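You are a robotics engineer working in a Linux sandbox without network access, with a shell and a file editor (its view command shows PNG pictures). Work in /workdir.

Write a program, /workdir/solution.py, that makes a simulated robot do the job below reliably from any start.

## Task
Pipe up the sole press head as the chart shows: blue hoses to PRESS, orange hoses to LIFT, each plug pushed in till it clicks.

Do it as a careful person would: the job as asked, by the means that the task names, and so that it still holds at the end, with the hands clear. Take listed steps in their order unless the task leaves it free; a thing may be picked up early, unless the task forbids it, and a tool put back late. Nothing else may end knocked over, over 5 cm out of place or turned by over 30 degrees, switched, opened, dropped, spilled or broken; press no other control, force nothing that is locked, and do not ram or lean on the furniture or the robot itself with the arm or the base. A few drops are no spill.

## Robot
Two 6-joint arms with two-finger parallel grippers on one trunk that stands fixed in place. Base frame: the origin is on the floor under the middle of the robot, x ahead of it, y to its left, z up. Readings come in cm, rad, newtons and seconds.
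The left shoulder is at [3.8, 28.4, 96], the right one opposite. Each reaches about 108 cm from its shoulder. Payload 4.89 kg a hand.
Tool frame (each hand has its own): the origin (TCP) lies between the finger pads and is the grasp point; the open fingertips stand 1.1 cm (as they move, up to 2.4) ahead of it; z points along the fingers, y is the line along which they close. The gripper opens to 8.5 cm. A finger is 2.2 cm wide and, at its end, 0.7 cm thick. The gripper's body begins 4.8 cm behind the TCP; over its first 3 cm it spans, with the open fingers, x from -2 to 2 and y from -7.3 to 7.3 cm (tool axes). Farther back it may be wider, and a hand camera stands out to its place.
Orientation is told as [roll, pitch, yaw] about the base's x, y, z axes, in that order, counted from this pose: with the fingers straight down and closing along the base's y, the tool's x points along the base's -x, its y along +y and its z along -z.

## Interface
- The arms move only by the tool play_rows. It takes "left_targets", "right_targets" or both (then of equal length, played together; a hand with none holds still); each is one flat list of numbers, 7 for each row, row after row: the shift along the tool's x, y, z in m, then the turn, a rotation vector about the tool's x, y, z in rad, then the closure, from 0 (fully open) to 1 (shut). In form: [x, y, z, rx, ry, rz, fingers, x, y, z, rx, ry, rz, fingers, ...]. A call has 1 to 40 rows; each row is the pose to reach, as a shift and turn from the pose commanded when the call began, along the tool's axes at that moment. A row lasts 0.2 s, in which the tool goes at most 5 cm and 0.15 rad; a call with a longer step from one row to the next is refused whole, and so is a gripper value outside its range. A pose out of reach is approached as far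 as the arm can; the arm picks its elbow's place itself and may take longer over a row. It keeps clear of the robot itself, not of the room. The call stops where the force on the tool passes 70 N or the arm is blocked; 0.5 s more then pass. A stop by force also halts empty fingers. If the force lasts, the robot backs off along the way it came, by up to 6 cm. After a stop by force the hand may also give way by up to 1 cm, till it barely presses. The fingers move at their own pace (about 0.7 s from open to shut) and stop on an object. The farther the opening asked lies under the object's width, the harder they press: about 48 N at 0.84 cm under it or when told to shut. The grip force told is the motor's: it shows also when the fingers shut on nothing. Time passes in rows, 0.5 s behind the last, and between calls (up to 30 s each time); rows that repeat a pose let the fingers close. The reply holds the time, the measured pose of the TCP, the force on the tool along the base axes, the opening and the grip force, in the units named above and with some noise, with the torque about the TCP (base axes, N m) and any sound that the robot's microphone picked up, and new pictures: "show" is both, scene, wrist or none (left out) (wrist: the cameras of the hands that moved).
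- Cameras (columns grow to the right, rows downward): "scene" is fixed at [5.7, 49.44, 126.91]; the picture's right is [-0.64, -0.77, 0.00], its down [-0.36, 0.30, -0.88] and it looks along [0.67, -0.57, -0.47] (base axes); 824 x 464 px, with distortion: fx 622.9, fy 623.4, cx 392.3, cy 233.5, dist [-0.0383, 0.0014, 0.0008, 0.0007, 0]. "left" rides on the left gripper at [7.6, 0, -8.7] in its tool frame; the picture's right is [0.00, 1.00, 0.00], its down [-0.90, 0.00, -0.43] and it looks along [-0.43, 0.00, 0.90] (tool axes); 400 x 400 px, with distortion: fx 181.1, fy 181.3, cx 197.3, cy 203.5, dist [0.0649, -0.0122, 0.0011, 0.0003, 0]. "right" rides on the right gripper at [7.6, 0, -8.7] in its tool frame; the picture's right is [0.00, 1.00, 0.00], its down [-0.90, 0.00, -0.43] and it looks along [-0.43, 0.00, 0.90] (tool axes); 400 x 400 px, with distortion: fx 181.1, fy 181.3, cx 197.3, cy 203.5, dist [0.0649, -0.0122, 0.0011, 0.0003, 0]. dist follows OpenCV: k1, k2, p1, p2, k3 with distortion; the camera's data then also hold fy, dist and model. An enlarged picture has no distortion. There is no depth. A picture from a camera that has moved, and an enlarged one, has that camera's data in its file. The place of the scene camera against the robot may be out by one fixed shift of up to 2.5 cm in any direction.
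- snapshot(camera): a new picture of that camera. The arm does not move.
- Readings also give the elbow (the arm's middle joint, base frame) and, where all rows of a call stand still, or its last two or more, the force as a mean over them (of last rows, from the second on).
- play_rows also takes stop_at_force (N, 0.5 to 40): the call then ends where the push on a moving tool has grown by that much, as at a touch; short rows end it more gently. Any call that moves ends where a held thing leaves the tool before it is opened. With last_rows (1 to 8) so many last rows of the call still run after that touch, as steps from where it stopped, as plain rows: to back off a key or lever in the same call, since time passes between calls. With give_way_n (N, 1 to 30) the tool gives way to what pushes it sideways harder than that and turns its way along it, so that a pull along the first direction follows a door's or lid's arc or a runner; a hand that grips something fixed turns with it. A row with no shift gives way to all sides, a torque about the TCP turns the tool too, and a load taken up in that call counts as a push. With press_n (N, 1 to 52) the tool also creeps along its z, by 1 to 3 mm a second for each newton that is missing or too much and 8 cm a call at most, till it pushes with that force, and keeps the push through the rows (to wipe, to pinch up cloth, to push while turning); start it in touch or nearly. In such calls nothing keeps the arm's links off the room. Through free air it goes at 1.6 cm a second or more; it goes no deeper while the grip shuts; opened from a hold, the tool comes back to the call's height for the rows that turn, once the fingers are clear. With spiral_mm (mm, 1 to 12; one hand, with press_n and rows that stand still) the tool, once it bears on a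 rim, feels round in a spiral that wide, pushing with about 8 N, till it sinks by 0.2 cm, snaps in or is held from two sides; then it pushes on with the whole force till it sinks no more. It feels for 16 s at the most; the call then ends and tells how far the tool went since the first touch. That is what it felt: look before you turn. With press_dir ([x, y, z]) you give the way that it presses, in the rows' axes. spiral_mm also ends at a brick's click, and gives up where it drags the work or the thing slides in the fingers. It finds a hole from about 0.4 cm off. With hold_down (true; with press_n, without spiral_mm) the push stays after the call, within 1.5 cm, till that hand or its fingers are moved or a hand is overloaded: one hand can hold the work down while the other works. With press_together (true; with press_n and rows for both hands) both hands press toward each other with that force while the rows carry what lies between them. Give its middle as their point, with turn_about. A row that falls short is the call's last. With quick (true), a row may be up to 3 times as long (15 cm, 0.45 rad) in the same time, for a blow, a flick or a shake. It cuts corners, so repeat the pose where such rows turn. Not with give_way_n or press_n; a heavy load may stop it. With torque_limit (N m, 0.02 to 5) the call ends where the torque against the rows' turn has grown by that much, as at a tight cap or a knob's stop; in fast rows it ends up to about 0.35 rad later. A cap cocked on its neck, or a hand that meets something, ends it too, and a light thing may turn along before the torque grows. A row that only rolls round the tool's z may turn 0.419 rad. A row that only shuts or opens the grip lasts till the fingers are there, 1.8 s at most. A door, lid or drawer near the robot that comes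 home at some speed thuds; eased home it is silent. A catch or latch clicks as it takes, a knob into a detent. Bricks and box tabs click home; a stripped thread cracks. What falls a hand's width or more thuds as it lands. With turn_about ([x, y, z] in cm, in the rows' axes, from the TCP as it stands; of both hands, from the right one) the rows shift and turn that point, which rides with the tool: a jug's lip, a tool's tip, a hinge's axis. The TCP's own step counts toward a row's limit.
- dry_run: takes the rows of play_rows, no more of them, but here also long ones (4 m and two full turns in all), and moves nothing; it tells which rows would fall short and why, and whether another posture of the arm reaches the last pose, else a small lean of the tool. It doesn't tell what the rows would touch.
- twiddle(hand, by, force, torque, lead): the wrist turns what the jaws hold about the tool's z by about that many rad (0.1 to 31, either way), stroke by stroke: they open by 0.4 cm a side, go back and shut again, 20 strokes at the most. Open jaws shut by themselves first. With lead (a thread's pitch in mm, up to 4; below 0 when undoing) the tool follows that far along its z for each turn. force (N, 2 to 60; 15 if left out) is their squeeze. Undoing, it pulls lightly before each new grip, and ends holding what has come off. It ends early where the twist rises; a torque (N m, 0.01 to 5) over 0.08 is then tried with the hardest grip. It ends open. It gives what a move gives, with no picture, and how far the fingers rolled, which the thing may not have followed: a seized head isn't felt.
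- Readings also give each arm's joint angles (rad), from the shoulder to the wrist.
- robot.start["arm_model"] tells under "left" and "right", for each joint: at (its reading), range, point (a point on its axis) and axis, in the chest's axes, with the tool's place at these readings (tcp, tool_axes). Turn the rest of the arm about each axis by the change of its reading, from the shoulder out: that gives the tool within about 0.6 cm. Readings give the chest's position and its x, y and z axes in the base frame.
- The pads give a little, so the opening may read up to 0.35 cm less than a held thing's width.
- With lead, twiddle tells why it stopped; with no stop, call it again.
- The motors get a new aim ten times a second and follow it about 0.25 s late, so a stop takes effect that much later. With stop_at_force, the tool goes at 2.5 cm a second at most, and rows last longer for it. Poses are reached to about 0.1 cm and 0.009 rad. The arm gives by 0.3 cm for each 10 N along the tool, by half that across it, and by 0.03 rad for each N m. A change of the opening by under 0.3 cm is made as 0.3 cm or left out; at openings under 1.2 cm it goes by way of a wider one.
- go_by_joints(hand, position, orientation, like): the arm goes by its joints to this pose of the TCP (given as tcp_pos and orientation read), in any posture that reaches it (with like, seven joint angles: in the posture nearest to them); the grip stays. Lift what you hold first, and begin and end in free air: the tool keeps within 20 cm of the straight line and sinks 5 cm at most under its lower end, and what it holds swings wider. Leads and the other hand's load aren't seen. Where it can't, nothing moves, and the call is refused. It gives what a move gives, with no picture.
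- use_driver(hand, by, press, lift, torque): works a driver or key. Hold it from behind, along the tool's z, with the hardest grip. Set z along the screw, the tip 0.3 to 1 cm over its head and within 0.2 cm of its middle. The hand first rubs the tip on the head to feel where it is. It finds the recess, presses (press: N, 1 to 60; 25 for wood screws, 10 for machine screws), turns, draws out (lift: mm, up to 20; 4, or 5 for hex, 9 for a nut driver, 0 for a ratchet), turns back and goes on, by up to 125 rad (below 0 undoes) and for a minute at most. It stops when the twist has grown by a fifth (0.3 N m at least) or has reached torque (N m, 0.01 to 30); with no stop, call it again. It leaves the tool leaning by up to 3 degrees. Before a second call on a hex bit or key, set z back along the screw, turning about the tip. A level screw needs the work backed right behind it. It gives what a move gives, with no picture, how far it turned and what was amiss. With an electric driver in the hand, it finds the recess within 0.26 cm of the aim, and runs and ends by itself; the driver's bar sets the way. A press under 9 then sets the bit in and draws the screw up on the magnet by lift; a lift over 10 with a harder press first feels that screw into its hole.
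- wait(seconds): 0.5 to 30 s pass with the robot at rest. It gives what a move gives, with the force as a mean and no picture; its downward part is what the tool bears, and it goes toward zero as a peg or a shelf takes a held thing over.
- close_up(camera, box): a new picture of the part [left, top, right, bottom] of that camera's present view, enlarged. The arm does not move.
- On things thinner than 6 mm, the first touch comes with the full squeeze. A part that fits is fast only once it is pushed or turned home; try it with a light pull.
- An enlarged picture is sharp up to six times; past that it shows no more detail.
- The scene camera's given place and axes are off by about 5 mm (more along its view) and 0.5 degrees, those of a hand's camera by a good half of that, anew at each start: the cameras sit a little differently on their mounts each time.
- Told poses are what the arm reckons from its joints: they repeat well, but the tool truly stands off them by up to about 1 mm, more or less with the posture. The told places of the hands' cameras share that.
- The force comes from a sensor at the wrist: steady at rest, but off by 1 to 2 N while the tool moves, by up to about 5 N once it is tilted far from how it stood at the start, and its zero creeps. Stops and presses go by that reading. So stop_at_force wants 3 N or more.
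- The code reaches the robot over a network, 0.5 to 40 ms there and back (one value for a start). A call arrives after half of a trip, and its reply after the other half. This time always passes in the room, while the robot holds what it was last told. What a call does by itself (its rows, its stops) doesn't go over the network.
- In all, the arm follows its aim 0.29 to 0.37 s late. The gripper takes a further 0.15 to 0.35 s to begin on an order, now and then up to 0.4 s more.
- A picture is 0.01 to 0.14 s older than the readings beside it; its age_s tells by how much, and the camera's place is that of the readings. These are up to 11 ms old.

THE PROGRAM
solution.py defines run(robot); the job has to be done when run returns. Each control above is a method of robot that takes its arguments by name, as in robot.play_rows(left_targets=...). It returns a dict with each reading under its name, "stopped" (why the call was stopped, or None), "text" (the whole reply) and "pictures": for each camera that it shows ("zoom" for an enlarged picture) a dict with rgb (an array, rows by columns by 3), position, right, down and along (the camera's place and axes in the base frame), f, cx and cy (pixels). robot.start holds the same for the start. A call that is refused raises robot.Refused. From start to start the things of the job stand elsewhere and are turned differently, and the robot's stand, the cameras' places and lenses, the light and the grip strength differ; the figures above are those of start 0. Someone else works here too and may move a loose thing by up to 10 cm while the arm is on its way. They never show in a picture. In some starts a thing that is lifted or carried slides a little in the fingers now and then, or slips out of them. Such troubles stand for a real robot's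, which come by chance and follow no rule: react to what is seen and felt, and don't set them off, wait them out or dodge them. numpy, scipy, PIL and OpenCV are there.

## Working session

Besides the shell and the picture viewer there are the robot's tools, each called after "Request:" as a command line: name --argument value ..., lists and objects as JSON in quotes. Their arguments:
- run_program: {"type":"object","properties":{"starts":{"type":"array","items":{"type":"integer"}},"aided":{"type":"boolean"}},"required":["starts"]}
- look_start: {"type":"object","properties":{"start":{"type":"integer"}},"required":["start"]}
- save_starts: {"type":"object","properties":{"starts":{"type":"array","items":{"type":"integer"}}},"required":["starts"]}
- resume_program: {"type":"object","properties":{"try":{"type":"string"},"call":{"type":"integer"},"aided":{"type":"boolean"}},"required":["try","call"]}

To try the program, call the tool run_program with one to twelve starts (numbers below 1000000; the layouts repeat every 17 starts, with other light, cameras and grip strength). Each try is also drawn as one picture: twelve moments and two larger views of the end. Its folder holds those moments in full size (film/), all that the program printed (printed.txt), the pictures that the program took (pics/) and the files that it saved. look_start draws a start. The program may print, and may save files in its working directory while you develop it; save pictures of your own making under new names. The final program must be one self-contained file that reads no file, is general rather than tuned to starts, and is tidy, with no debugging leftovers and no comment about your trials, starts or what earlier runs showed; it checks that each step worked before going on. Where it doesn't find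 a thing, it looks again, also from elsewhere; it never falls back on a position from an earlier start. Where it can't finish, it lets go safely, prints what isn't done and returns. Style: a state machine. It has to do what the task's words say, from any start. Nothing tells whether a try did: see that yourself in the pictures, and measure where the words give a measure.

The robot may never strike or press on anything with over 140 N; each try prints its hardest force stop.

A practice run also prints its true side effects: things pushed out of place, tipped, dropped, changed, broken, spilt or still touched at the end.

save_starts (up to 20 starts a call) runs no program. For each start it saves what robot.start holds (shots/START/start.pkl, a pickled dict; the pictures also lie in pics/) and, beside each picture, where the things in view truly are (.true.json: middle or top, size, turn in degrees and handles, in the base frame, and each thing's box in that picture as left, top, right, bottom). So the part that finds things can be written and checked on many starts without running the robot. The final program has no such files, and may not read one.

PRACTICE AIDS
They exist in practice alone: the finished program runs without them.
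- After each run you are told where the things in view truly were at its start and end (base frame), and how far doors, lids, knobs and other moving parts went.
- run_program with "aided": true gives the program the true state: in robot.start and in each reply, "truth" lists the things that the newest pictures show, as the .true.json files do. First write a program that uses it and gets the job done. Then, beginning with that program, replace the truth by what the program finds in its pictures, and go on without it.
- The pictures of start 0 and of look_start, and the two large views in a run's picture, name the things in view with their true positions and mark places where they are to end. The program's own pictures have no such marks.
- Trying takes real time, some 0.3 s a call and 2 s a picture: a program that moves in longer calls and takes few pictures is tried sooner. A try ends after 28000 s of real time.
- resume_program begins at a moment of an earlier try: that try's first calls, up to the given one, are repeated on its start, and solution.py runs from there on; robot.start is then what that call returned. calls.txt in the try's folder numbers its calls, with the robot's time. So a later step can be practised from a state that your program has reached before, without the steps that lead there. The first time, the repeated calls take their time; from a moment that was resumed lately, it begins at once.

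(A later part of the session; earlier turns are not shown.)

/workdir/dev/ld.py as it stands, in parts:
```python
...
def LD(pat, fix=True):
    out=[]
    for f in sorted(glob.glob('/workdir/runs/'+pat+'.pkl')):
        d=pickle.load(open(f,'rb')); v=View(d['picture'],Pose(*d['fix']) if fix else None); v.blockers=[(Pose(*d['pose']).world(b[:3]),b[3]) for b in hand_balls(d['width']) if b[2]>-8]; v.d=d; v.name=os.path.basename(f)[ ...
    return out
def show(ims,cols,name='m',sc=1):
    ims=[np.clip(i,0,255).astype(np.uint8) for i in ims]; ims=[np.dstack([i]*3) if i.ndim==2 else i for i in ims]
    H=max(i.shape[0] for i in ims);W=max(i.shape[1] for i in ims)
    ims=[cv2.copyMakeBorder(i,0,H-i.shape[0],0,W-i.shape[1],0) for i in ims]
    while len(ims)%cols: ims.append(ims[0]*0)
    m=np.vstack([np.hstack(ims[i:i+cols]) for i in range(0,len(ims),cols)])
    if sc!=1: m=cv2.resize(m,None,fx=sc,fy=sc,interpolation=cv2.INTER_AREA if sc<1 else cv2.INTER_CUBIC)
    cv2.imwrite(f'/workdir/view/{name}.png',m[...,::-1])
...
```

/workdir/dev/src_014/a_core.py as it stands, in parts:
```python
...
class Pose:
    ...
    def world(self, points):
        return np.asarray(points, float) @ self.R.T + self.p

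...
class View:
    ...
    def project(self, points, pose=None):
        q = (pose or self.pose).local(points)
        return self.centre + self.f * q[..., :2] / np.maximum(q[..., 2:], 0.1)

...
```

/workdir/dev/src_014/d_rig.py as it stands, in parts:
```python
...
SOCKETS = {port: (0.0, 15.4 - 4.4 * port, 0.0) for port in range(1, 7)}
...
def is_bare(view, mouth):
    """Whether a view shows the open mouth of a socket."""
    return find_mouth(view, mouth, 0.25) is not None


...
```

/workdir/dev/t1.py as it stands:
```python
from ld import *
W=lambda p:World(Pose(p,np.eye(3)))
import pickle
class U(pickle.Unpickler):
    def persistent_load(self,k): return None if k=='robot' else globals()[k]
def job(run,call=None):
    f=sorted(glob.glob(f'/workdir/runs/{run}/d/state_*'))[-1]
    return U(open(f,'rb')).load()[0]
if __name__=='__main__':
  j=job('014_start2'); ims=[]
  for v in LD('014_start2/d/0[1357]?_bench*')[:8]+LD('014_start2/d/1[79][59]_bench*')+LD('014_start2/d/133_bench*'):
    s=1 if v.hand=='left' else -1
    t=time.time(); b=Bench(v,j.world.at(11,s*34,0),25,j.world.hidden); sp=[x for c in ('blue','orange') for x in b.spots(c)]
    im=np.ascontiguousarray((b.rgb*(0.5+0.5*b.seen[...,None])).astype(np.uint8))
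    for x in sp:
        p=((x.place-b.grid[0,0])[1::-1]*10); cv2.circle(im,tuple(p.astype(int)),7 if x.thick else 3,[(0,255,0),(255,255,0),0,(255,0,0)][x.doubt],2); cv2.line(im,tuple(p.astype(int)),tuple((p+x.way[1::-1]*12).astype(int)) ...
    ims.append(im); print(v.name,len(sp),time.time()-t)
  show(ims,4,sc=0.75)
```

View /workdir/runs/015_start0/film.png

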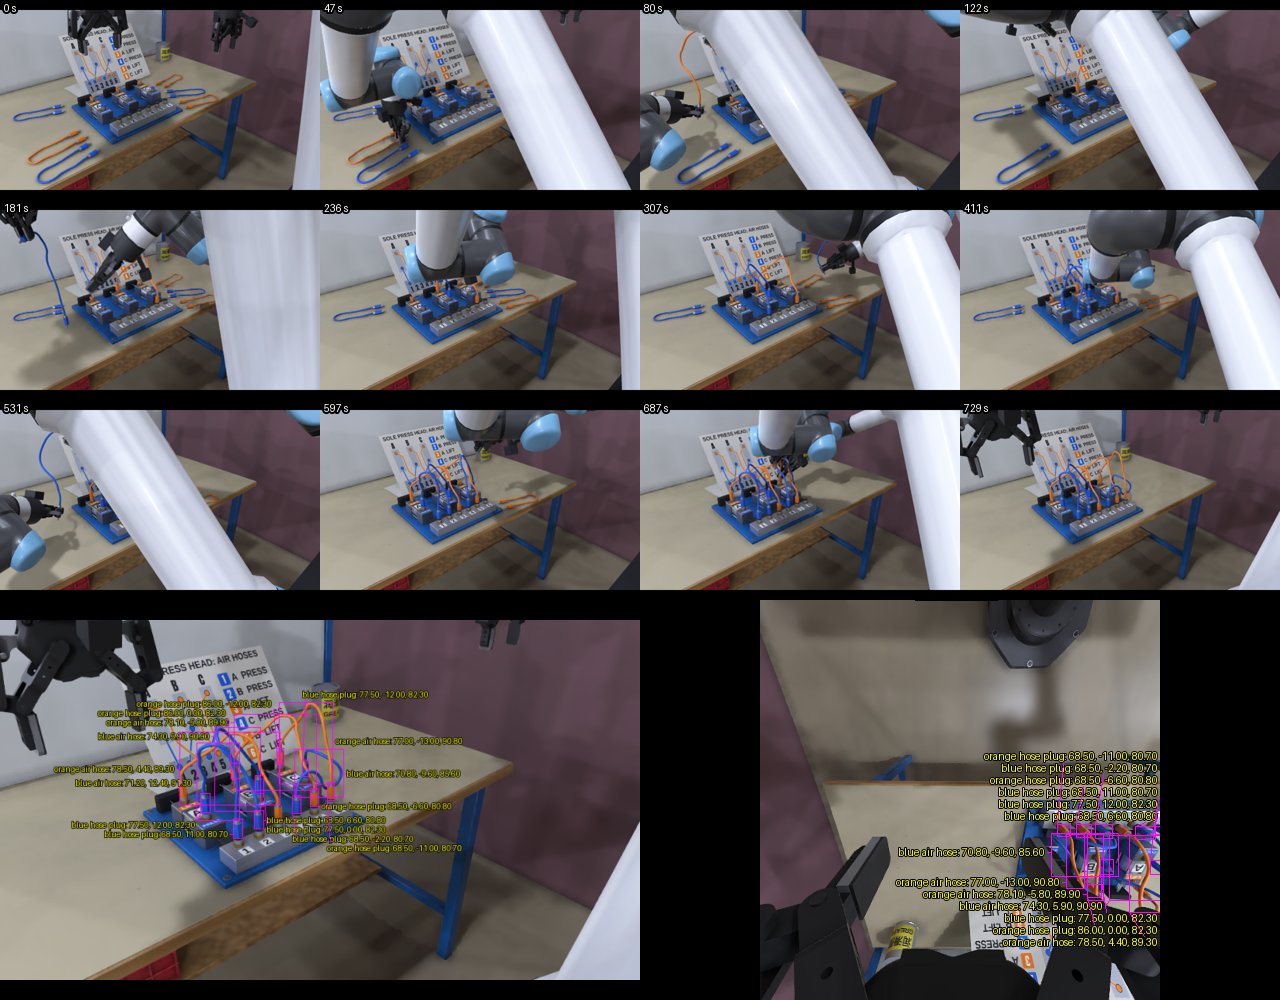

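```bash
cd /workdir; for s in 0 2 5 9; do echo == $s; grep -E "TROUBLE|short" runs/015_start$s/log.txt; tail -1 runs/015_start$s/log.txt; done; for s in 0 2 5 9; do echo == $s; grep -E "gauge .*score [0-9]|enter (left|right)|spiral" runs/015_start$s/log.txt | cut -c1-200; done
```

```text
== 0
1400 #136 bare ()
== 2
 294 #39 TROUBLE the hanging plug does not keep still 0 ((left None False 4.51) (right flat False 1.57)) 196.40
1538 #144 bare ()
== 5
1496 #134 bare ()
== 9
 289 #39 TROUBLE the hanging plug does not keep still 0 ((left flat False 0.43) (right None False 4.51)) 190.60
 940 #96 TROUBLE the plug does not find socket ('A', 'LIFT') 0 ((left upright True 1.37) (right upright True 1.49)) 495.80
1425 #137   short: None ((left [69.00 -26.30 105.59] [69.10 -26.41 109.10] [-0.50 1.60 -0.90]))
1429 #137 TROUBLE an arm was stopped on its way 0 ((left upright True 1.39) (right None False 4.49)) 715.20
1443 #138   short: None ((left [68.96 -26.21 106.35] [69.10 -26.41 109.10] [-0.20 1.50 -0.60]))
1445 #138 TROUBLE an arm was stopped on its way 1 ((left upright True 1.39) (right None False 4.49)) 722.00
1453 #139   short: None ((left [68.78 -26.11 106.98] [69.10 -26.41 109.10] [0.30 1.80 -0.50]))
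1455 #139 TROUBLE an arm was stopped on its way 2 ((left upright True 1.39) (right None False 4.49)) 726.60
1461 #140   short: None ((left [68.74 -26.06 107.35] [69.10 -26.41 109.10] [-0.10 1.60 -0.50]))
1463 #140 TROUBLE an arm was stopped on its way 3 ((left upright True 1.39) (right None False 4.49)) 731.20
1469 #141   short: None ((left [68.75 -26.06 107.68] [69.10 -26.41 109.10] [-0.20 1.00 -0.50]))
1471 #141 TROUBLE an arm was stopped on its way 4 ((left upright True 1.39) (right None False 4.49)) 735.80
1766 #156   short: stopped in row 7 (right hand): the force on the tool passed its limit at 112 N (the readings are from after the stop); the commanded pose is now the measured one ((right [77.24 -6.55 95.41] [67.48 -38.72 116.30] [3.10 -1.30 -12.70]))
1772 #156 TROUBLE an arm was stopped on its way 0 ((left None False 8.52) (right upright True 1.61)) 856.10
1787 #157   short: None ((right [77.12 -6.66 96.19] [77.33 -6.48 98.20] [-0.50 -8.50 -52.90]))
1793 #157 TROUBLE an arm was stopped on its way 1 ((left None False 8.52) (right upright True 1.61)) 861.00
1810 #158   short: stopped in row 2 (right hand): the force on the tool passed its limit at 80 N (the readings are from after the stop); the commanded pose is now the measured one ((right [76.91 -6.79 95.82] [77.11 -6.66 98.20] [3.70 -2.40 -23.90]))
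1816 #158 TROUBLE an arm was stopped on its way 2 ((left None False 8.52) (right upright True 1.61)) 866.70
1831 #159   short: None ((right [76.76 -6.88 96.46] [76.92 -6.76 98.20] [2.20 -8.60 -60.50]))
1837 #159 TROUBLE an arm was stopped on its way 3 ((left None False 8.52) (right upright True 1.61)) 871.50
1850 #160   short: stopped in row 1 (right hand): the force on the tool passed its limit at 84 N (the readings are from after the stop); the commanded pose is now the measured one ((right [76.68 -6.98 96.01] [76.76 -6.87 98.20] [5.00 -2.30 -25.80]))
1856 #160 TROUBLE an arm was stopped on its way 4 ((left None False 8.52) (right upright True 1.61)) 876.10
1869 #161   short: None ((right [76.49 -7.14 96.59] [76.68 -6.95 98.20] [5.70 -5.90 -57.70]))
1874 #161 TROUBLE an arm was stopped on its way 5 ((left None False 8.52) (right upright True 1.61)) 880.90
1888 #162   short: stopped in row 1 (right hand): the force on the tool passed its limit at 81 N (the readings are from after the stop); the commanded pose is now the measured one ((right [76.44 -7.21 96.16] [76.51 -7.13 98.20] [6.40 -2.00 -26.50]))
1894 #162 TROUBLE an arm was stopped on its way 6 ((left None False 8.52) (right upright True 1.61)) 885.60
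1908 #163   short: None ((right [76.33 -7.36 96.66] [76.45 -7.20 98.20] [5.90 -5.20 -55.40]))
1914 #163 TROUBLE an arm was stopped on its way 7 ((left None False 8.52) (right upright True 1.61)) 890.40
1928 #164   short: stopped in row 1 (right hand): the force on the tool passed its limit at 78 N (the readings are from after the stop); the commanded pose is now the measured one ((right [76.26 -7.39 96.27] [76.32 -7.37 98.20] [7.30 -1.10 -27.00]))
1935 #164 TROUBLE an arm was stopped on its way 8 ((left None False 8.52) (right upright True 1.61)) 895.10
1954 #165   short: stopped in row 3 (right hand): the force on the tool passed its limit at 106 N (the readings are from after the stop); the commanded pose is now the measured one ((right [76.08 -7.69 96.45] [67.48 -38.72 109.10] [7.30 -1.30 -25.70]))
1960 #165 TROUBLE an arm was stopped on its way 9 ((left None False 8.52) (right upright True 1.61)) 900.60
1979 #166   short: stopped in row 3 (right hand): the force on the tool passed its limit at 99 N (the readings are from after the stop); the commanded pose is now the measured one ((right [75.92 -7.96 96.81] [67.48 -38.72 109.10] [9.40 -0.70 -24.70]))
1985 #166 TROUBLE an arm was stopped on its way 10 ((left None False 8.52) (right upright True 1.61)) 906.20
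2003 #167   short: stopped in row 3 (right hand): the force on the tool passed its limit at 100 N (the readings are from after the stop); the commanded pose is now the measured one ((right [75.83 -8.17 97.17] [67.48 -38.72 109.10] [10.90 -0.30 -26.50]))
2009 #167 TROUBLE an arm was stopped on its way 11 ((left None False 8.52) (right upright True 1.61)) 911.80
2044 #168   short: stopped in row 16 (right hand): the force on the tool passed its limit at 105 N (the readings are from after the stop); the commanded pose is now the measured one ((right [71.63 -26.00 84.01] [71.49 -32.98 81.10] [0.20 37.40 2.50]))
2052 #168 TROUBLE an arm was stopped on its way 12 ((left None False 8.52) (right upright True 1.61)) 920.10
2072 #169   short: stopped in row 3 (right hand): the force on the tool passed its limit at 104 N (the readings are from after the stop); the commanded pose is now the measured one ((right [71.51 -25.90 83.13] [71.49 -32.98 81.10] [1.00 35.10 3.60]))
2080 #169 TROUBLE an arm was stopped on its way 13 ((left None False 8.52) (right upright True 1.61)) 925.90
2096 #170   short: stopped in row 3 (right hand): the force on the tool passed its limit at 110 N (the readings are from after the stop); the commanded pose is now the measured one ((right [71.49 -25.90 82.74] [71.49 -32.98 81.10] [1.40 35.20 4.80]))
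2103 #170 TROUBLE an arm was stopped on its way 14 ((left None False 8.52) (right upright True 1.61)) 930.80
2118 #171   short: stopped in row 3 (right hand): the force on the tool passed its limit at 95 N (the readings are from after the stop); the commanded pose is now the measured one ((right [71.53 -25.83 82.44] [71.49 -32.98 81.10] [0.90 31.90 4.80]))
2124 #171 TROUBLE an arm was stopped on its way 15 ((left None False 8.52) (right upright True 1.61)) 935.60
2124 #171 TROUBLE an arm was stopped on its way 15 ((left None False 8.52) (right upright True 1.61)) 935.60
== 0
 141 #25   gauge left 1.50 ([0.04 0.00] 0.81) score 2.78 true ([0.00 0.00 0.15] 0 0.00)
 154 #26 enter left (B LIFT) down [-0.07 0.03 -0.41] [0.30 0.10 -2.80]
 176 #28   gauge right 1.40 ([-0.01 0.03] -0.75) score 2.76 true ([0.02 0.09 0.19] 1 0.40)
 188 #29 enter right 5 down [-0.01 0.05 -0.37] [0.40 0.60 -0.60]
 354 #45   gauge right 1.40 ([-0.07 0.03] 0.00) score 3.28 true ([-0.14 0.05 0.25] 1 0.14)
 371 #46 enter right (B PRESS) down [-0.01 0.00 -0.36] [0.50 -0.50 -0.40]
 409 #48   gauge left 1.50 ([0.06 0.00] -0.00) score 2.13 true ([0.13 0.02 0.10] 0 0.50)
 423 #49 enter left 2 down [-0.01 0.01 -0.43] [0.30 -0.70 0.20]
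 592 #66   gauge left 1.61 ([-0.13 -0.04] 0.00) score 3.65 true ([-0.10 -0.05 0.11] 0 0.14)
 608 #67 enter left (A PRESS) down [-0.03 -0.01 -0.40] [0.00 -0.40 -1.80]
 630 #69   gauge right 1.61 ([0.04 0.03] 0.75) score 2.61 true ([0.06 0.05 0.17] 1 0.00)
 644 #70 enter right 1 down [0.03 0.07 -0.32] [-0.30 -0.70 -0.80]
 810 #86   gauge left 1.40 ([-0.39 0.19] 0.00) score 3.47 true None
 826 #87 enter left (A LIFT) down [0.00 0.04 -0.39] [0.20 -1.40 -0.20]
 852 #89   gauge right 1.50 ([-0.03 -0.00] -0.00) score 2.57 true None
 867 #90 enter right 3 down [0.02 0.02 -0.77] [-1.20 -1.40 4.40]
1031 #106   gauge right 1.40 ([0.18 -0.11] 1.62) score 2.14 true ([0.10 0.01 0.18] 1 0.12)
1049 #107 enter right (C PRESS) down [-0.05 0.03 -0.37] [0.20 0.90 -1.00]
1089 #109   gauge left 1.47 ([0.06 0.06] -0.00) score 2.48 true ([0.11 -0.02 0.12] 0 0.24)
1105 #110 enter left 4 down [-0.01 0.00 -0.49] [1.30 -0.20 0.70]
1275 #128   gauge right 1.61 ([0.01 -0.09] 0.81) score 2.53 true ([-0.09 -0.04 0.11] 0 0.09)
1296 #129 enter right (C LIFT) down [-0.06 -0.01 -0.32] [0.20 0.10 0.30]
1338 #131   gauge left 1.61 ([0.18 0.06] 0.00) score 2.17 true ([0.13 -0.03 0.04] 1 0.14)
1358 #132 enter left 6 down [-0.08 0.01 -0.55] [-1.40 -1.80 0.00]
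== 2
 143 #26   gauge right 1.57 ([0.04 -0.09] 0.81) score 2.17 true ([0.10 -0.02 -0.07] 0 0.17)
 156 #27 enter right (B PRESS) down [0.05 0.01 -0.38] [1.20 0.70 -0.20]
 179 #29   gauge left 1.41 ([0.30 -0.18] 0.00) score 1.88 true ([0.27 -0.02 -0.24] 1 0.17)
 191 #30 enter left 2 down [0.06 -0.02 -0.48] [1.20 -0.70 -0.20]
 407 #52   gauge left 1.41 ([-0.07 0.12] 1.61) score 3.36 true None
 423 #53 enter left (B LIFT) down [0.01 -0.07 -0.28] [-0.50 -0.80 0.70]
 437 #53   spiral [-0.05 -0.06 -0.48] [-2.06 0.00 7.57] stopped in row 2 (left hand): it sank and bears again, or is held from two sides; the commanded pose is now the measured one 265.20
 473 #55   gauge right 1.60 ([0.00 -0.06] -0.00) score 2.18 true None
 488 #56 enter right 5 down [-0.01 -0.04 -0.41] [1.90 0.20 0.60]
 667 #72   gauge right 1.41 ([0.03 -0.06] 0.00) score 2.49 true ([0.16 -0.03 -0.01] 1 0.11)
 686 #73 enter right (C PRESS) down [-0.01 0.03 -0.31] [0.30 0.50 0.10]
 722 #75   gauge left 1.57 ([0.10 -0.09] 0.75) score 1.84 true ([0.00 -0.02 -0.08] 0 0.19)
 737 #76 enter left 4 down [-0.06 0.02 -0.58] [0.50 0.10 -2.80]
 907 #94   gauge left 1.60 ([0.26 0.02] 0.00) score 2.65 true ([0.32 -0.04 -0.12] 0 0.21)
 919 #95 enter left (A PRESS) down [0.01 -0.04 -0.50] [-0.60 0.40 -3.10]
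 944 #97   gauge right 1.36 ([-0.00 0.24] 0.00) score 3.24 true ([-0.07 0.03 0.34] 0 0.14)
 958 #98 enter right 1 down [0.06 -0.04 -0.35] [0.80 -0.60 -1.10]
1149 #114   gauge right 1.41 ([-0.09 0.09] 0.80) score 3.06 true ([0.05 -0.03 0.17] 0 0.17)
1166 #115 enter right (C LIFT) down [-0.01 0.06 -0.28] [0.00 0.00 -1.10]
1187 #115   spiral [-0.04 0.04 -0.48] [0.02 -0.84 7.12] stopped in row 2 (right hand): it sank and bears again, or is held from two sides; the commanded pose is now the measured one 637.40
1238 #117   gauge left 1.60 ([0.19 -0.03] 0.75) score 1.84 true ([0.20 0.03 -0.01] 1 0.42)
1256 #118 enter left 6 down [-0.08 0.02 -0.36] [0.50 -0.50 0.30]
1440 #136   gauge left 1.60 ([0.07 0.03] -0.00) score 2.85 true ([0.07 0.04 -0.00] 0 0.14)
1456 #137 enter left (A LIFT) down [0.01 -0.05 -0.38] [0.50 -0.70 0.60]
1484 #139   gauge right 1.47 ([0.25 -0.08] -1.50) score 2.34 true ([0.25 -0.02 -0.02] 1 0.55)
1500 #140 enter right 3 down [0.05 -0.03 -0.37] [0.60 0.40 -3.40]
== 5
 143 #25   gauge right 1.40 ([-0.08 0.15] -0.81) score 3.15 true ([0.06 0.02 0.15] 1 0.11)
 155 #26 enter right (B PRESS) down [-0.05 0.01 -0.48] [0.60 1.10 0.50]
 177 #28   gauge left 1.52 None score 1.65 true ([0.30 0.00 -0.19] 1 0.17)
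 181 #29   gauge left 1.52 ([0.39 -0.12] 0.00) score 1.82 true ([0.25 0.00 -0.14] 1 0.21)
 195 #30 enter left 2 down [-0.13 -0.01 -0.26] [-2.60 -2.00 -1.30]
 228 #30   spiral [-0.17 0.03 -0.44] [-0.10 -1.40 6.77] None 151.60
 412 #46   gauge right 1.40 ([0.03 0.09] 0.00) score 3.13 true ([0.23 -0.01 0.04] 0 0.31)
 424 #47 enter right (C PRESS) down [0.13 0.05 -0.06] [0.10 -0.70 1.20]
 442 #47   spiral [-0.12 0.08 -0.89] [-0.41 -1.05 6.94] stopped in row 2 (right hand): it sank and bears again, or is held from two sides; the commanded pose is now the measured one 257.60
 463 #49   gauge left 1.52 ([0.32 0.03] -0.75) score 2.35 true ([0.16 -0.01 -0.05] 0 0.19)
 478 #50 enter left 4 down [-0.07 0.01 -0.42] [-0.10 -0.30 0.10]
 656 #66   gauge left 1.52 ([0.10 -0.08] 0.00) score 2.36 true ([0.10 -0.03 -0.16] 0 0.09)
 671 #67 enter left (B LIFT) down [0.03 0.04 -0.37] [0.00 -0.10 -2.40]
 699 #69   gauge right 1.40 ([0.20 -0.09] -0.75) score 2.36 true ([0.38 -0.03 -0.10] 1 0.11)
 713 #70 enter right 5 down [0.06 -0.02 -0.37] [1.00 0.60 0.40]
 881 #86   gauge left 1.40 ([0.11 -0.02] 0.81) score 2.44 true ([0.22 0.02 -0.19] 0 0.40)
 900 #87 enter left (A LIFT) down [0.04 -0.02 -0.18] [-0.30 -0.70 -0.30]
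 947 #87   spiral [-0.06 0.02 -0.46] [-0.70 -0.18 6.47] stopped in row 2 (left hand): it sank and bears again, or is held from two sides; the commanded pose is now the measured one 502.60
 985 #89   gauge right 1.60 ([0.29 -0.04] 1.50) score 2.39 true ([0.32 -0.05 -0.02] 2 0.20)
 999 #90 enter right 3 down [0.00 -0.01 -0.42] [1.00 -0.30 -3.00]
1166 #106   gauge left 1.40 ([0.14 -0.08] 0.81) score 2.49 true ([0.15 0.04 -0.18] 1 0.12)
1181 #107 enter left (A PRESS) down [-0.05 -0.05 -0.39] [-0.20 -0.40 -0.60]
1204 #109   gauge right 1.60 ([0.32 0.05] 1.50) score 2.73 true ([0.22 -0.04 0.01] 2 0.20)
1219 #110 enter right 1 down [0.02 -0.05 -0.34] [-0.40 0.10 -0.50]
1383 #126   gauge right 1.60 ([0.05 -0.12] 1.62) score 2.86 true None
1400 #127 enter right (C LIFT) down [-0.10 -0.01 -0.31] [0.30 -0.30 -1.40]
1434 #129   gauge left 1.40 ([0.00 0.12] -1.75) score 1.81 true None
1447 #130 enter left 6 down [0.01 -0.03 0.03] [0.20 0.10 1.20]
1465 #130   spiral [-0.24 0.06 -0.61] [-0.88 0.53 7.45] stopped in row 2 (left hand): it sank and bears again, or is held from two sides; the commanded pose is now the measured one 758.10
== 9
 138 #26   gauge right 1.61 ([0.11 0.19] 0.81) score 3.00 true ([0.09 -0.05 0.26] 0 0.37)
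 149 #27 enter right (B PRESS) down [0.03 -0.06 -0.45] [0.70 0.50 -0.10]
 167 #29   gauge left 1.56 ([-0.08 0.03] -1.50) score 2.36 true ([-0.11 -0.01 0.17] 1 0.32)
 179 #30 enter left 2 down [0.04 0.00 -0.41] [0.00 -0.60 -1.20]
 429 #52   gauge right 1.51 ([-0.10 0.08] -0.00) score 3.62 true ([-0.02 0.01 0.15] 1 0.24)
 442 #53 enter right (C PRESS) down [0.02 -0.00 -0.47] [0.80 0.10 -0.20]
 463 #55   gauge left 1.51 ([0.01 -0.03] -1.50) score 2.20 true ([0.01 -0.00 0.08] 0 0.24)
 477 #56 enter left 4 down [0.01 0.02 -0.44] [1.30 0.10 -0.50]
 648 #72   gauge left 1.61 ([-0.10 -0.01] -0.00) score 2.72 true ([-0.14 -0.01 0.14] 1 0.19)
 662 #73 enter left (B LIFT) down [0.02 0.05 -0.44] [0.50 -0.30 -0.50]
 688 #75   gauge right 1.56 ([0.19 0.07] -1.50) score 2.70 true ([0.27 -0.02 0.14] 0 0.14)
 707 #76 enter right 5 down [0.01 -0.03 -0.45] [1.30 0.30 -0.50]
 894 #94   gauge left 1.39 ([-0.23 0.05] 0.00) score 3.68 true None
 911 #95 enter left (A LIFT) down [-0.00 -0.03 -0.04] [-0.70 -0.20 -0.10]
 927 #95   spiral [-0.03 -0.00 -0.29] [-1.23 0.28 7.13] stopped in row 2 (left hand): it sank and bears again, or is held from two sides; the commanded pose is now the measured one 491.60
 955 #98   gauge left 1.37 ([-0.25 0.26] 0.81) score 4.16 true None
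 975 #99 enter left (A LIFT) down [-0.01 -0.01 -0.42] [-0.30 -0.10 0.40]
1015 #101   gauge right 1.49 ([-0.03 -0.03] -2.25) score 2.71 true None
1029 #102 enter right 3 down [-0.14 -0.02 -0.03] [0.20 -0.20 1.30]
1040 #102   spiral [0.19 -0.03 -0.58] [-0.83 -0.70 6.90] stopped in row 2 (right hand): it sank and bears again, or is held from two sides; the commanded pose is now the measured one 530.20
1217 #121   gauge left 1.56 ([-0.01 0.24] -0.81) score 3.73 true ([0.06 -0.02 0.34] 1 0.38)
1233 #122 enter left (A PRESS) down [-0.03 -0.03 -0.35] [0.00 -0.50 -0.60]
1270 #124   gauge right 1.61 ([0.08 0.06] 1.50) score 2.19 true ([0.09 -0.03 0.05] 1 0.21)
1285 #125 enter right 1 down [0.05 0.02 -0.51] [1.20 0.30 -1.50]
1529 #148   gauge right 1.39 ([-0.09 0.09] 0.80) score 3.54 true ([0.00 0.04 0.07] 1 0.37)
1548 #149 enter right (C LIFT) down [0.29 -0.08 -0.03] [0.10 0.30 1.10]
1588 #149   spiral [0.03 0.05 -0.48] [-0.31 -0.46 7.56] stopped in row 2 (right hand): it sank and bears again, or is held from two sides; the commanded pose is now the measured one 778.90
1633 #151   gauge left 1.37 ([-0.24 0.12] 6.49) score 2.66 true ([-0.34 0.01 0.30] 6 0.38)
1647 #152 enter left 6 down [-0.02 -0.13 -0.05] [0.20 0.30 -0.20]
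1665 #152   spiral [-0.07 0.01 -0.43] [-1.08 0.99 7.18] stopped in row 2 (left hand): it sank and bears again, or is held from two sides; the commanded pose is now the measured one 805.60
```

```bash
cd /workdir; awk '$2>="#128" && length($2)==4' runs/015_start9/log.txt | cut -c1-220 | sed -n 1,135p | grep -v "push \["; ls runs/015_start9/d | grep -E "^1(3[4-9]|5[0-9]).*jpg"
```

```text
1313 #130 pick orange right 11.40 [76.47 -38.00 74.40] False 22.50 [0.00 0.00 -1.00]
1313 #130 == pick call 420 t 665.60
1318 #131   near () [0.34 -0.94 0.00]
1320 #131   touch 0.10 True [0.40 0.20 1.60]
1324 #131   width 0.48 [0.72 0.01 0.73]
1329 #131 == hang call 427 t 678.90
1343 #131 == take call 428 t 684.70
1377 #133   candidate [-2.97 -3.04 -1.46] [-0.06 -0.02 -1.00] 6.73 0.00
1389 #134   pre [0.01 -0.07 -0.06] [-0.07 -0.03 -1.00] 6.73 0.06 tilt 40.68 aside 0.09
1401 #136   gauge left 1.39 None score None true ([-0.35 0.04 0.17] 5 4.31)
1401 #136   drop [-1.14 -2.62 21.49]
1401 #136 == pass_over call 439 t 705.40
1422 #137 == hang call 443 t 712.50
1425 #137   short: None ((left [69.00 -26.30 105.59] [69.10 -26.41 109.10] [-0.50 1.60 -0.90]))
1429 #137 TROUBLE an arm was stopped on its way 0 ((left upright True 1.39) (right None False 4.49)) 715.20
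1430 #138 == sort_out call 446 t 715.20
1441 #138 == hang call 448 t 719.70
1443 #138   short: None ((left [68.96 -26.21 106.35] [69.10 -26.41 109.10] [-0.20 1.50 -0.60]))
1445 #138 TROUBLE an arm was stopped on its way 1 ((left upright True 1.39) (right None False 4.49)) 722.00
1447 #139 == sort_out call 451 t 722.00
1451 #139 == hang call 453 t 724.20
1453 #139   short: None ((left [68.78 -26.11 106.98] [69.10 -26.41 109.10] [0.30 1.80 -0.50]))
1455 #139 TROUBLE an arm was stopped on its way 2 ((left upright True 1.39) (right None False 4.49)) 726.60
1456 #140 == sort_out call 456 t 726.60
1460 #140 == hang call 458 t 728.90
1461 #140   short: None ((left [68.74 -26.06 107.35] [69.10 -26.41 109.10] [-0.10 1.60 -0.50]))
1463 #140 TROUBLE an arm was stopped on its way 3 ((left upright True 1.39) (right None False 4.49)) 731.20
1464 #141 == sort_out call 461 t 731.20
1468 #141 == hang call 463 t 733.40
1469 #141   short: None ((left [68.75 -26.06 107.68] [69.10 -26.41 109.10] [-0.20 1.00 -0.50]))
1471 #141 TROUBLE an arm was stopped on its way 4 ((left upright True 1.39) (right None False 4.49)) 735.80
1472 #142 == sort_out call 466 t 735.80
1476 #142 == hang call 468 t 738.00
1478 #142 == take call 469 t 738.90
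1495 #144   candidate [0.06 0.81 -1.77] [-0.08 0.02 -1.00] 6.26 0.00
1502 #145   pre [0.01 -0.02 -0.00] [-0.08 0.02 -1.00] 6.26 0.04 tilt 37.93 aside 0.19
1509 #147   gauge right 1.39 None score None true ([0.02 -0.02 0.10] 5 4.75)
1509 #147   drop [-2.79 6.16 27.60]
1509 #147 == carry call 480 t 754.50
1509 #147 link (6 (C LIFT))
1525 #147 == gauge call 481 t 760.60
1529 #148   gauge right 1.39 ([-0.09 0.09] 0.80) score 3.54 true ([0.00 0.04 0.07] 1 0.37)
1529 #148 == enter call 483 t 761.60
1542 #149   gauge right 1.39 None score None true ([0.02 0.04 0.06] 1 0.57)
1548 #149 enter right (C LIFT) down [0.29 -0.08 -0.03] [0.10 0.30 1.10]
1588 #149   spiral [0.03 0.05 -0.48] [-0.31 -0.46 7.56] stopped in row 2 (right hand): it sank and bears again, or is held from two sides; the commanded pose is now the measured one 778.90
1588 #149 == push call 488 t 778.90
1606 #149   heard snap t 783.90
1609 #149 == let_go call 495 t 784.70
1622 #150 == gauge call 498 t 788.70
1633 #151   gauge left 1.37 ([-0.24 0.12] 6.49) score 2.66 true ([-0.34 0.01 0.30] 6 0.38)
1633 #151 == enter call 500 t 792.00
1642 #152   gauge left 1.37 None score None true ([-0.28 0.00 0.24] 1 6.70)
1647 #152 enter left 6 down [-0.02 -0.13 -0.05] [0.20 0.30 -0.20]
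1665 #152   spiral [-0.07 0.01 -0.43] [-1.08 0.99 7.18] stopped in row 2 (left hand): it sank and bears again, or is held from two sides; the commanded pose is now the measured one 805.60
1665 #152 == push call 505 t 805.60
1684 #152   heard snap t 814.80
1685 #152 == let_go call 515 t 815.60
1693 #153 == find call 519 t 823.40
1693 #153 == inspect call 519 t 823.40
1708 #156 bare (2 2)
1708 #156 == unplug call 526 t 839.20
1747 #156   heard pop t 851.00
1751 #156 == hang call 534 t 851.80
1766 #156   short: stopped in row 7 (right hand): the force on the tool passed its limit at 112 N (the readings are from after the stop); the commanded pose is now the measured one ((right [77.24 -6.55 95.41] [67.48 -38.
1772 #156 TROUBLE an arm was stopped on its way 0 ((left None False 8.52) (right upright True 1.61)) 856.10
1773 #157 == sort_out call 537 t 856.10
1787 #157   short: None ((right [77.12 -6.66 96.19] [77.33 -6.48 98.20] [-0.50 -8.50 -52.90]))
1793 #157 TROUBLE an arm was stopped on its way 1 ((left None False 8.52) (right upright True 1.61)) 861.00
1794 #158 == sort_out call 542 t 861.00
1810 #158   short: stopped in row 2 (right hand): the force on the tool passed its limit at 80 N (the readings are from after the stop); the commanded pose is now the measured one ((right [76.91 -6.79 95.82] [77.11 -6.66
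1816 #158 TROUBLE an arm was stopped on its way 2 ((left None False 8.52) (right upright True 1.61)) 866.70
1817 #159 == sort_out call 547 t 866.70
1831 #159   short: None ((right [76.76 -6.88 96.46] [76.92 -6.76 98.20] [2.20 -8.60 -60.50]))
1837 #159 TROUBLE an arm was stopped on its way 3 ((left None False 8.52) (right upright True 1.61)) 871.50
1838 #160 == sort_out call 552 t 871.50
1850 #160   short: stopped in row 1 (right hand): the force on the tool passed its limit at 84 N (the readings are from after the stop); the commanded pose is now the measured one ((right [76.68 -6.98 96.01] [76.76 -6.87
1856 #160 TROUBLE an arm was stopped on its way 4 ((left None False 8.52) (right upright True 1.61)) 876.10
1857 #161 == sort_out call 557 t 876.10
1869 #161   short: None ((right [76.49 -7.14 96.59] [76.68 -6.95 98.20] [5.70 -5.90 -57.70]))
1874 #161 TROUBLE an arm was stopped on its way 5 ((left None False 8.52) (right upright True 1.61)) 880.90
1875 #162 == sort_out call 562 t 880.90
1888 #162   short: stopped in row 1 (right hand): the force on the tool passed its limit at 81 N (the readings are from after the stop); the commanded pose is now the measured one ((right [76.44 -7.21 96.16] [76.51 -7.13
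1894 #162 TROUBLE an arm was stopped on its way 6 ((left None False 8.52) (right upright True 1.61)) 885.60
1895 #163 == sort_out call 567 t 885.60
1908 #163   short: None ((right [76.33 -7.36 96.66] [76.45 -7.20 98.20] [5.90 -5.20 -55.40]))
1914 #163 TROUBLE an arm was stopped on its way 7 ((left None False 8.52) (right upright True 1.61)) 890.40
1915 #164 == sort_out call 572 t 890.40
1928 #164   short: stopped in row 1 (right hand): the force on the tool passed its limit at 78 N (the readings are from after the stop); the commanded pose is now the measured one ((right [76.26 -7.39 96.27] [76.32 -7.37
1935 #164 TROUBLE an arm was stopped on its way 8 ((left None False 8.52) (right upright True 1.61)) 895.10
1935 #165 == sort_out call 577 t 895.10
1949 #165 == hang call 580 t 898.20
1954 #165   short: stopped in row 3 (right hand): the force on the tool passed its limit at 106 N (the readings are from after the stop); the commanded pose is now the measured one ((right [76.08 -7.69 96.45] [67.48 -38.
1960 #165 TROUBLE an arm was stopped on its way 9 ((left None False 8.52) (right upright True 1.61)) 900.60
1961 #166 == sort_out call 583 t 900.60
1975 #166 == hang call 586 t 903.70
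1979 #166   short: stopped in row 3 (right hand): the force on the tool passed its limit at 99 N (the readings are from after the stop); the commanded pose is now the measured one ((right [75.92 -7.96 96.81] [67.48 -38.7
1985 #166 TROUBLE an arm was stopped on its way 10 ((left None False 8.52) (right upright True 1.61)) 906.20
1986 #167 == sort_out call 589 t 906.20
1997 #167 == hang call 592 t 909.30
2003 #167   short: stopped in row 3 (right hand): the force on the tool passed its limit at 100 N (the readings are from after the stop); the commanded pose is now the measured one ((right [75.83 -8.17 97.17] [67.48 -38.
2009 #167 TROUBLE an arm was stopped on its way 11 ((left None False 8.52) (right upright True 1.61)) 911.80
2010 #168 == give_up call 595 t 911.80
2044 #168   short: stopped in row 16 (right hand): the force on the tool passed its limit at 105 N (the readings are from after the stop); the commanded pose is now the measured one ((right [71.63 -26.00 84.01] [71.49 -3
2052 #168 TROUBLE an arm was stopped on its way 12 ((left None False 8.52) (right upright True 1.61)) 920.10
2053 #169 == give_up call 601 t 920.10
2072 #169   short: stopped in row 3 (right hand): the force on the tool passed its limit at 104 N (the readings are from after the stop); the commanded pose is now the measured one ((right [71.51 -25.90 83.13] [71.49 -32
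2080 #169 TROUBLE an arm was stopped on its way 13 ((left None False 8.52) (right upright True 1.61)) 925.90
2081 #170 == give_up call 606 t 925.90
2096 #170   short: stopped in row 3 (right hand): the force on the tool passed its limit at 110 N (the readings are from after the stop); the commanded pose is now the measured one ((right [71.49 -25.90 82.74] [71.49 -32
2103 #170 TROUBLE an arm was stopped on its way 14 ((left None False 8.52) (right upright True 1.61)) 930.80
2103 #171 == give_up call 611 t 930.80
2118 #171   short: stopped in row 3 (right hand): the force on the tool passed its limit at 95 N (the readings are from after the stop); the commanded pose is now the measured one ((right [71.53 -25.83 82.44] [71.49 -32.
2124 #171 TROUBLE an arm was stopped on its way 15 ((left None False 8.52) (right upright True 1.61)) 935.60
134_pre_l.jpg
135_at_l.jpg
136_held_l.jpg
137_pass_s.jpg
138_trouble_s.jpg
139_trouble_s.jpg
150_in_s.jpg
151_side_r.jpg
152_hover_l.jpg
153_in_s.jpg
154_final_l.jpg
155_final_l.jpg
156_final_r.jpg
157_trouble_s.jpg
158_trouble_s.jpg
159_trouble_s.jpg
```

View /workdir/runs/015_start9/film.png

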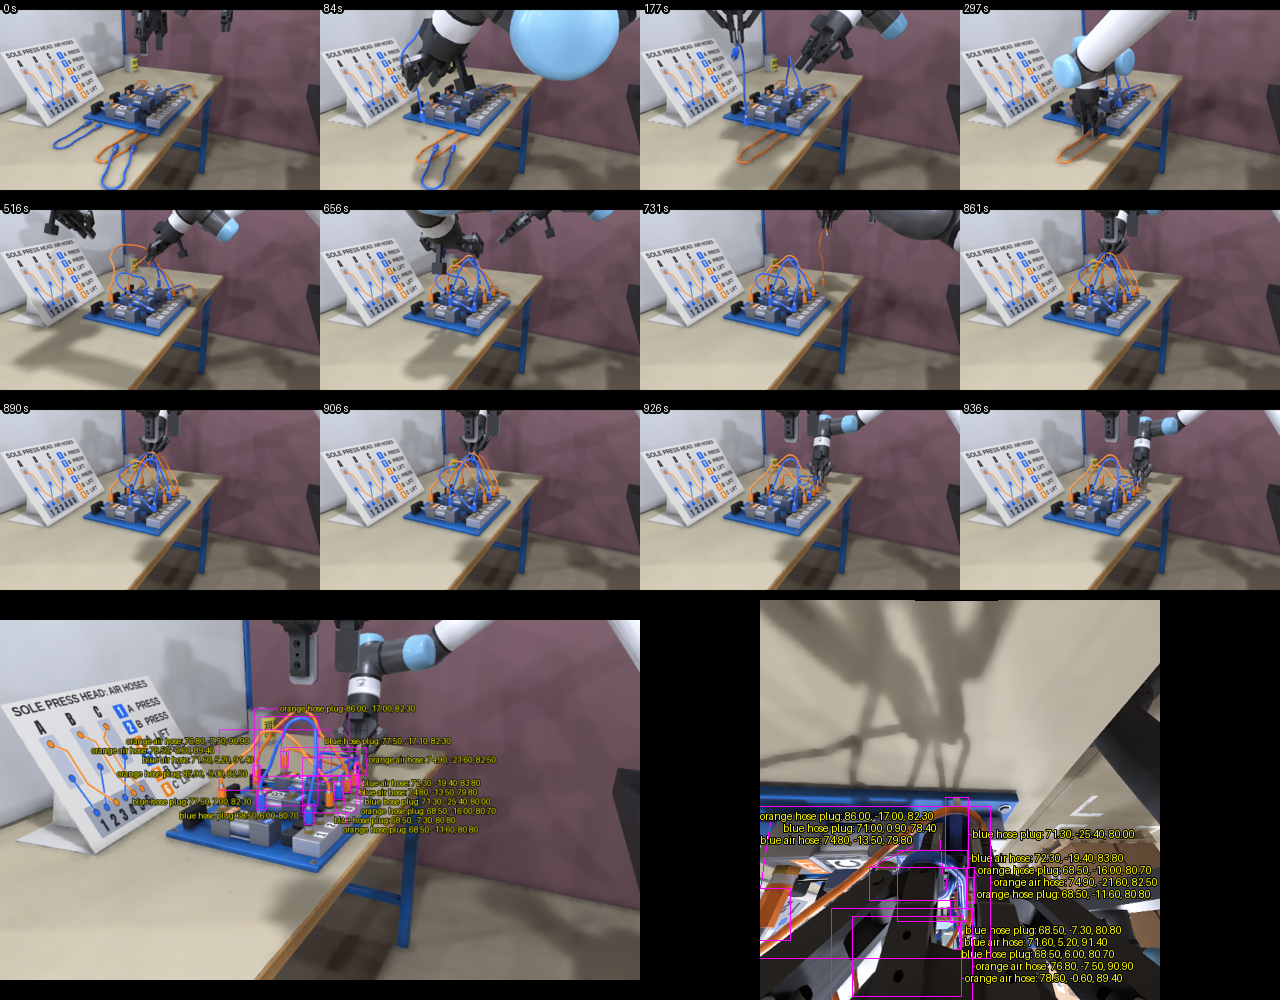

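```bash
cd /workdir/dev; cat > t6.py <<'P'
from t1 import *
j=job('015_start9'); ims=[]
for v in LD('015_start9/d/15?_final*'):
    h=j.left if v.hand=='left' else j.right
    im=np.ascontiguousarray(v.rgb.astype(np.uint8))
    for s,m in SOCKETS.items():
        p=v.project(h.head.world(m)); b=is_bare(v,h.head.world(m))
        cv2.circle(im,tuple(p.astype(int)),12,(255,0,0) if b else (0,255,0),1)
    ims.append(im); print(im.shape)
    t=[x for x in v.d['truth'] if 'plug' in x['name']]; print([(x['centre'],x['tilt']) for x in t])
show(ims,3,sc=1.3)
P
python3 t6.py; grep -n -A14 "#29 == enter" ../runs/015_start9/log.txt | cut -c1-200; grep -A12 "enter left 2" ../runs/015_start9/log.txt | cut -c1-200
```

```text
(400, 400, 3)
[([68.5, -7.2, 80.7], 0), ([77.5, -17.0, 82.3], 0), ([77.5, 7.0, 82.3], 1), ([68.5, 6.0, 80.7], 1), ([68.5, -11.6, 80.7], 0), ([86.0, -5.0, 82.3], 0), ([77.5, -5.0, 82.4], 1), ([69.8, 4.2, 79.1], 71), ([68.5, -16.0, 80.7], 0), ([86.0, -17.0, 82.3], 0)]
(400, 400, 3)
[([68.5, -7.2, 80.7], 0), ([77.5, -17.0, 82.3], 0), ([77.5, 7.0, 82.3], 1), ([68.5, 6.0, 80.7], 1), ([68.5, -11.6, 80.7], 0), ([86.0, -5.0, 82.3], 0), ([77.5, -5.0, 82.4], 1), ([69.8, 4.2, 79.1], 71), ([68.5, -16.0, 80.7], 0), ([86.0, -17.0, 82.3], 0)]
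(400, 400, 3)
[([68.5, -7.2, 80.7], 0), ([77.5, -17.0, 82.3], 0), ([77.5, 7.0, 82.3], 1), ([68.5, 6.0, 80.7], 1), ([68.5, -11.6, 80.7], 0), ([86.0, -5.0, 82.3], 0), ([77.5, -5.0, 82.4], 1), ([69.8, 4.2, 79.1], 71), ([68.5, -16.0, 80.7], 0), ([86.0, -17.0, 82.3], 0)]
43: 167 #29 == enter call 78 t 123.20
44- 174 #30   gauge left 1.56 None score None true ([-0.10 0.07 0.14] 2 1.38)
45- 179 #30 enter left 2 down [0.04 0.00 -0.41] [0.00 -0.60 -1.20]
46- 179 #30 == push call 82 t 129.40
47- 180 #30   push [0.03 0.00 -0.41] [0.10 -1.60 7.10] 1.56 9
48- 182 #30   push [0.01 -0.01 -0.79] [-1.70 -2.30 9.80] 1.56 9
49- 183 #30   push [0.03 -0.03 -0.87] [-3.70 0.70 17.80] 1.56 9
50- 184 #30   push [0.03 -0.04 -1.01] [-1.90 0.10 22.20] 1.56 9
51- 186 #30   heard snap t 133.50
52- 186 #30   push [0.04 -0.03 -1.40] [-3.60 -1.00 22.60] 1.56 9
53- 187 #30 == let_go call 88 t 134.30
54- 194 #31 == find call 92 t 141.90
55- 199 #33 pick blue left 6.60 [65.66 27.58 74.40] False 28.50 [0.00 -0.00 -1.00]
56- 199 #33 == pick call 95 t 144.90
57- 203 #34   near ((18.60 [65.48 27.92 74.40]) (20.69 [65.48 27.92 74.40])) [-0.39 0.92 0.00]
 179 #30 enter left 2 down [0.04 0.00 -0.41] [0.00 -0.60 -1.20]
 179 #30 == push call 82 t 129.40
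 180 #30   push [0.03 0.00 -0.41] [0.10 -1.60 7.10] 1.56 9
 182 #30   push [0.01 -0.01 -0.79] [-1.70 -2.30 9.80] 1.56 9
 183 #30   push [0.03 -0.03 -0.87] [-3.70 0.70 17.80] 1.56 9
 184 #30   push [0.03 -0.04 -1.01] [-1.90 0.10 22.20] 1.56 9
 186 #30   heard snap t 133.50
 186 #30   push [0.04 -0.03 -1.40] [-3.60 -1.00 22.60] 1.56 9
 187 #30 == let_go call 88 t 134.30
 194 #31 == find call 92 t 141.90
 199 #33 pick blue left 6.60 [65.66 27.58 74.40] False 28.50 [0.00 -0.00 -1.00]
 199 #33 == pick call 95 t 144.90
 203 #34   near ((18.60 [65.48 27.92 74.40]) (20.69 [65.48 27.92 74.40])) [-0.39 0.92 0.00]
```

View /workdir/view/m.png

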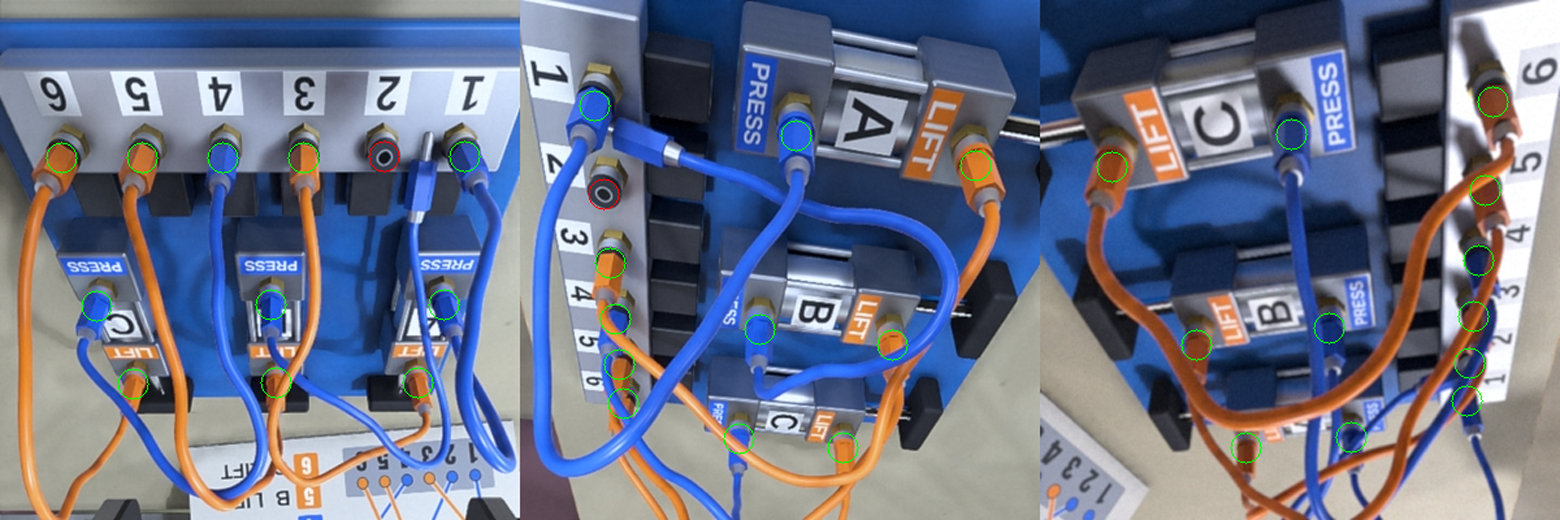

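```bash
cd /workdir/dev; grep -h "heard" ../runs/015_start*/log.txt | awk '{print $4,$5,$6}' | sed 's/t [0-9.]*//' | sort | uniq -c; grep -n "heard" ../runs/015_start9/log.txt | grep -v snap; cat > t7.py <<'P'
from t1 import *
for v in LD('015_start9/d/[0-9]*_*'):
    t=[x for x in (v.d['truth'] or []) if 'blue hose plug' in x['name'] and np.linalg.norm(np.array(x['centre'])-[68.5,1.6,80.7])<4.2]
    if t: print(v.name,v.d['t'],[(x['centre'],x['tilt']) for x in t])
P
python3 t7.py | awk 'NR<60' 
```

```text
      2 pop 
     48 snap 
145: 697 #75   heard pop t 380.40
343:1747 #156   heard pop t 851.00
030_hover_l 127.0 [([68.6, 1.7, 82.7], 2)]
032_bench_l 144.9 [([68.5, 1.6, 80.7], 2)]
033_bench_r 144.9 [([68.5, 1.6, 80.7], 2)]
034_pick_l 151.4 [([68.5, 1.6, 80.7], 2)]
035_hang_r 176.8 [([68.5, 1.6, 80.7], 2)]
036_hang_r 179.5 [([68.5, 1.6, 80.7], 2)]
037_pre_r 183.9 [([68.5, 1.6, 80.7], 1)]
038_pre_r 186.1 [([68.5, 1.6, 80.7], 1)]
039_pre_r 188.4 [([68.5, 1.6, 80.7], 1)]
041_hang_r 206.7 [([68.5, 1.6, 80.7], 1)]
042_hang_r 209.4 [([68.5, 1.6, 80.7], 1)]
043_pre_r 213.6 [([68.5, 1.6, 80.7], 1)]
044_at_r 215.4 [([68.5, 1.6, 80.7], 1)]
045_held_r 217.4 [([68.5, 1.6, 80.7], 1)]
047_hang_l 232.8 [([68.5, 1.6, 80.7], 1)]
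048_hang_l 234.6 [([68.5, 1.6, 80.7], 1)]
049_pre_l 237.8 [([68.5, 1.6, 80.7], 1)]
050_at_l 239.7 [([68.5, 1.6, 80.7], 1)]
051_held_l 241.3 [([68.5, 1.6, 80.7], 1)]
052_side_l 248.6 [([68.5, 1.6, 80.7], 1)]
053_hover_r 252.0 [([68.5, 1.6, 80.7], 1)]
055_side_r 264.8 [([68.5, 1.6, 80.7], 1)]
056_hover_l 268.6 [([68.5, 1.6, 80.7], 1)]
058_bench_l 287.1 [([68.5, 1.6, 80.7], 1)]
059_bench_r 287.1 [([68.5, 1.6, 80.7], 1)]
060_pick_l 293.2 [([68.5, 1.6, 80.7], 1)]
061_hang_r 316.3 [([68.5, 1.6, 80.7], 1)]
062_hang_r 319.0 [([68.5, 1.6, 80.7], 1)]
063_pre_r 323.3 [([68.5, 1.6, 80.7], 1)]
064_at_r 325.1 [([68.5, 1.6, 80.7], 1)]
065_held_r 326.5 [([68.5, 1.6, 80.7], 1)]
067_hang_l 341.0 [([68.5, 1.6, 80.7], 1)]
068_hang_l 342.8 [([68.5, 1.6, 80.7], 1)]
069_pre_l 347.1 [([68.5, 1.6, 80.7], 1)]
070_at_l 349.0 [([68.5, 1.6, 80.7], 1)]
071_held_l 350.6 [([68.5, 1.6, 80.7], 1)]
072_side_r 359.2 [([68.5, 1.6, 80.7], 1)]
073_hover_l 363.3 [([68.5, 1.6, 80.7], 1)]
075_side_l 377.5 [([68.5, 1.6, 80.7], 1)]
076_hover_r 381.4 [([69.8, 4.1, 79.1], 69)]
078_bench_l 398.2 [([69.8, 4.1, 79.1], 69)]
079_bench_r 398.2 [([69.8, 4.1, 79.1], 69)]
080_bench_l 401.5 [([69.8, 4.1, 79.1], 69)]
081_bench_r 401.5 [([69.8, 4.1, 79.1], 69)]
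082_pick_r 407.3 [([69.8, 4.1, 79.1], 69)]
083_hang_l 432.0 [([69.8, 4.1, 79.1], 69)]
084_hang_l 434.7 [([69.8, 4.1, 79.1], 69)]
085_pre_l 439.9 [([69.8, 4.1, 79.1], 69)]
086_at_l 441.8 [([69.8, 4.1, 79.1], 69)]
087_held_l 443.9 [([69.8, 4.1, 79.1], 69)]
089_hang_r 458.4 [([69.8, 4.1, 79.1], 69)]
090_hang_r 460.2 [([69.8, 4.1, 79.1], 69)]
091_pre_r 469.1 [([69.8, 4.1, 79.1], 69)]
092_at_r 471.0 [([69.8, 4.1, 79.1], 69)]
093_held_r 472.6 [([69.8, 4.1, 79.1], 69)]
094_side_r 479.7 [([69.8, 4.1, 79.1], 69)]
095_hover_l 483.9 [([69.8, 4.1, 79.1], 69)]
096_missed_l 491.6 [([69.8, 4.1, 79.1], 69)]
098_side_r 499.9 [([69.8, 4.1, 79.1], 69)]
```

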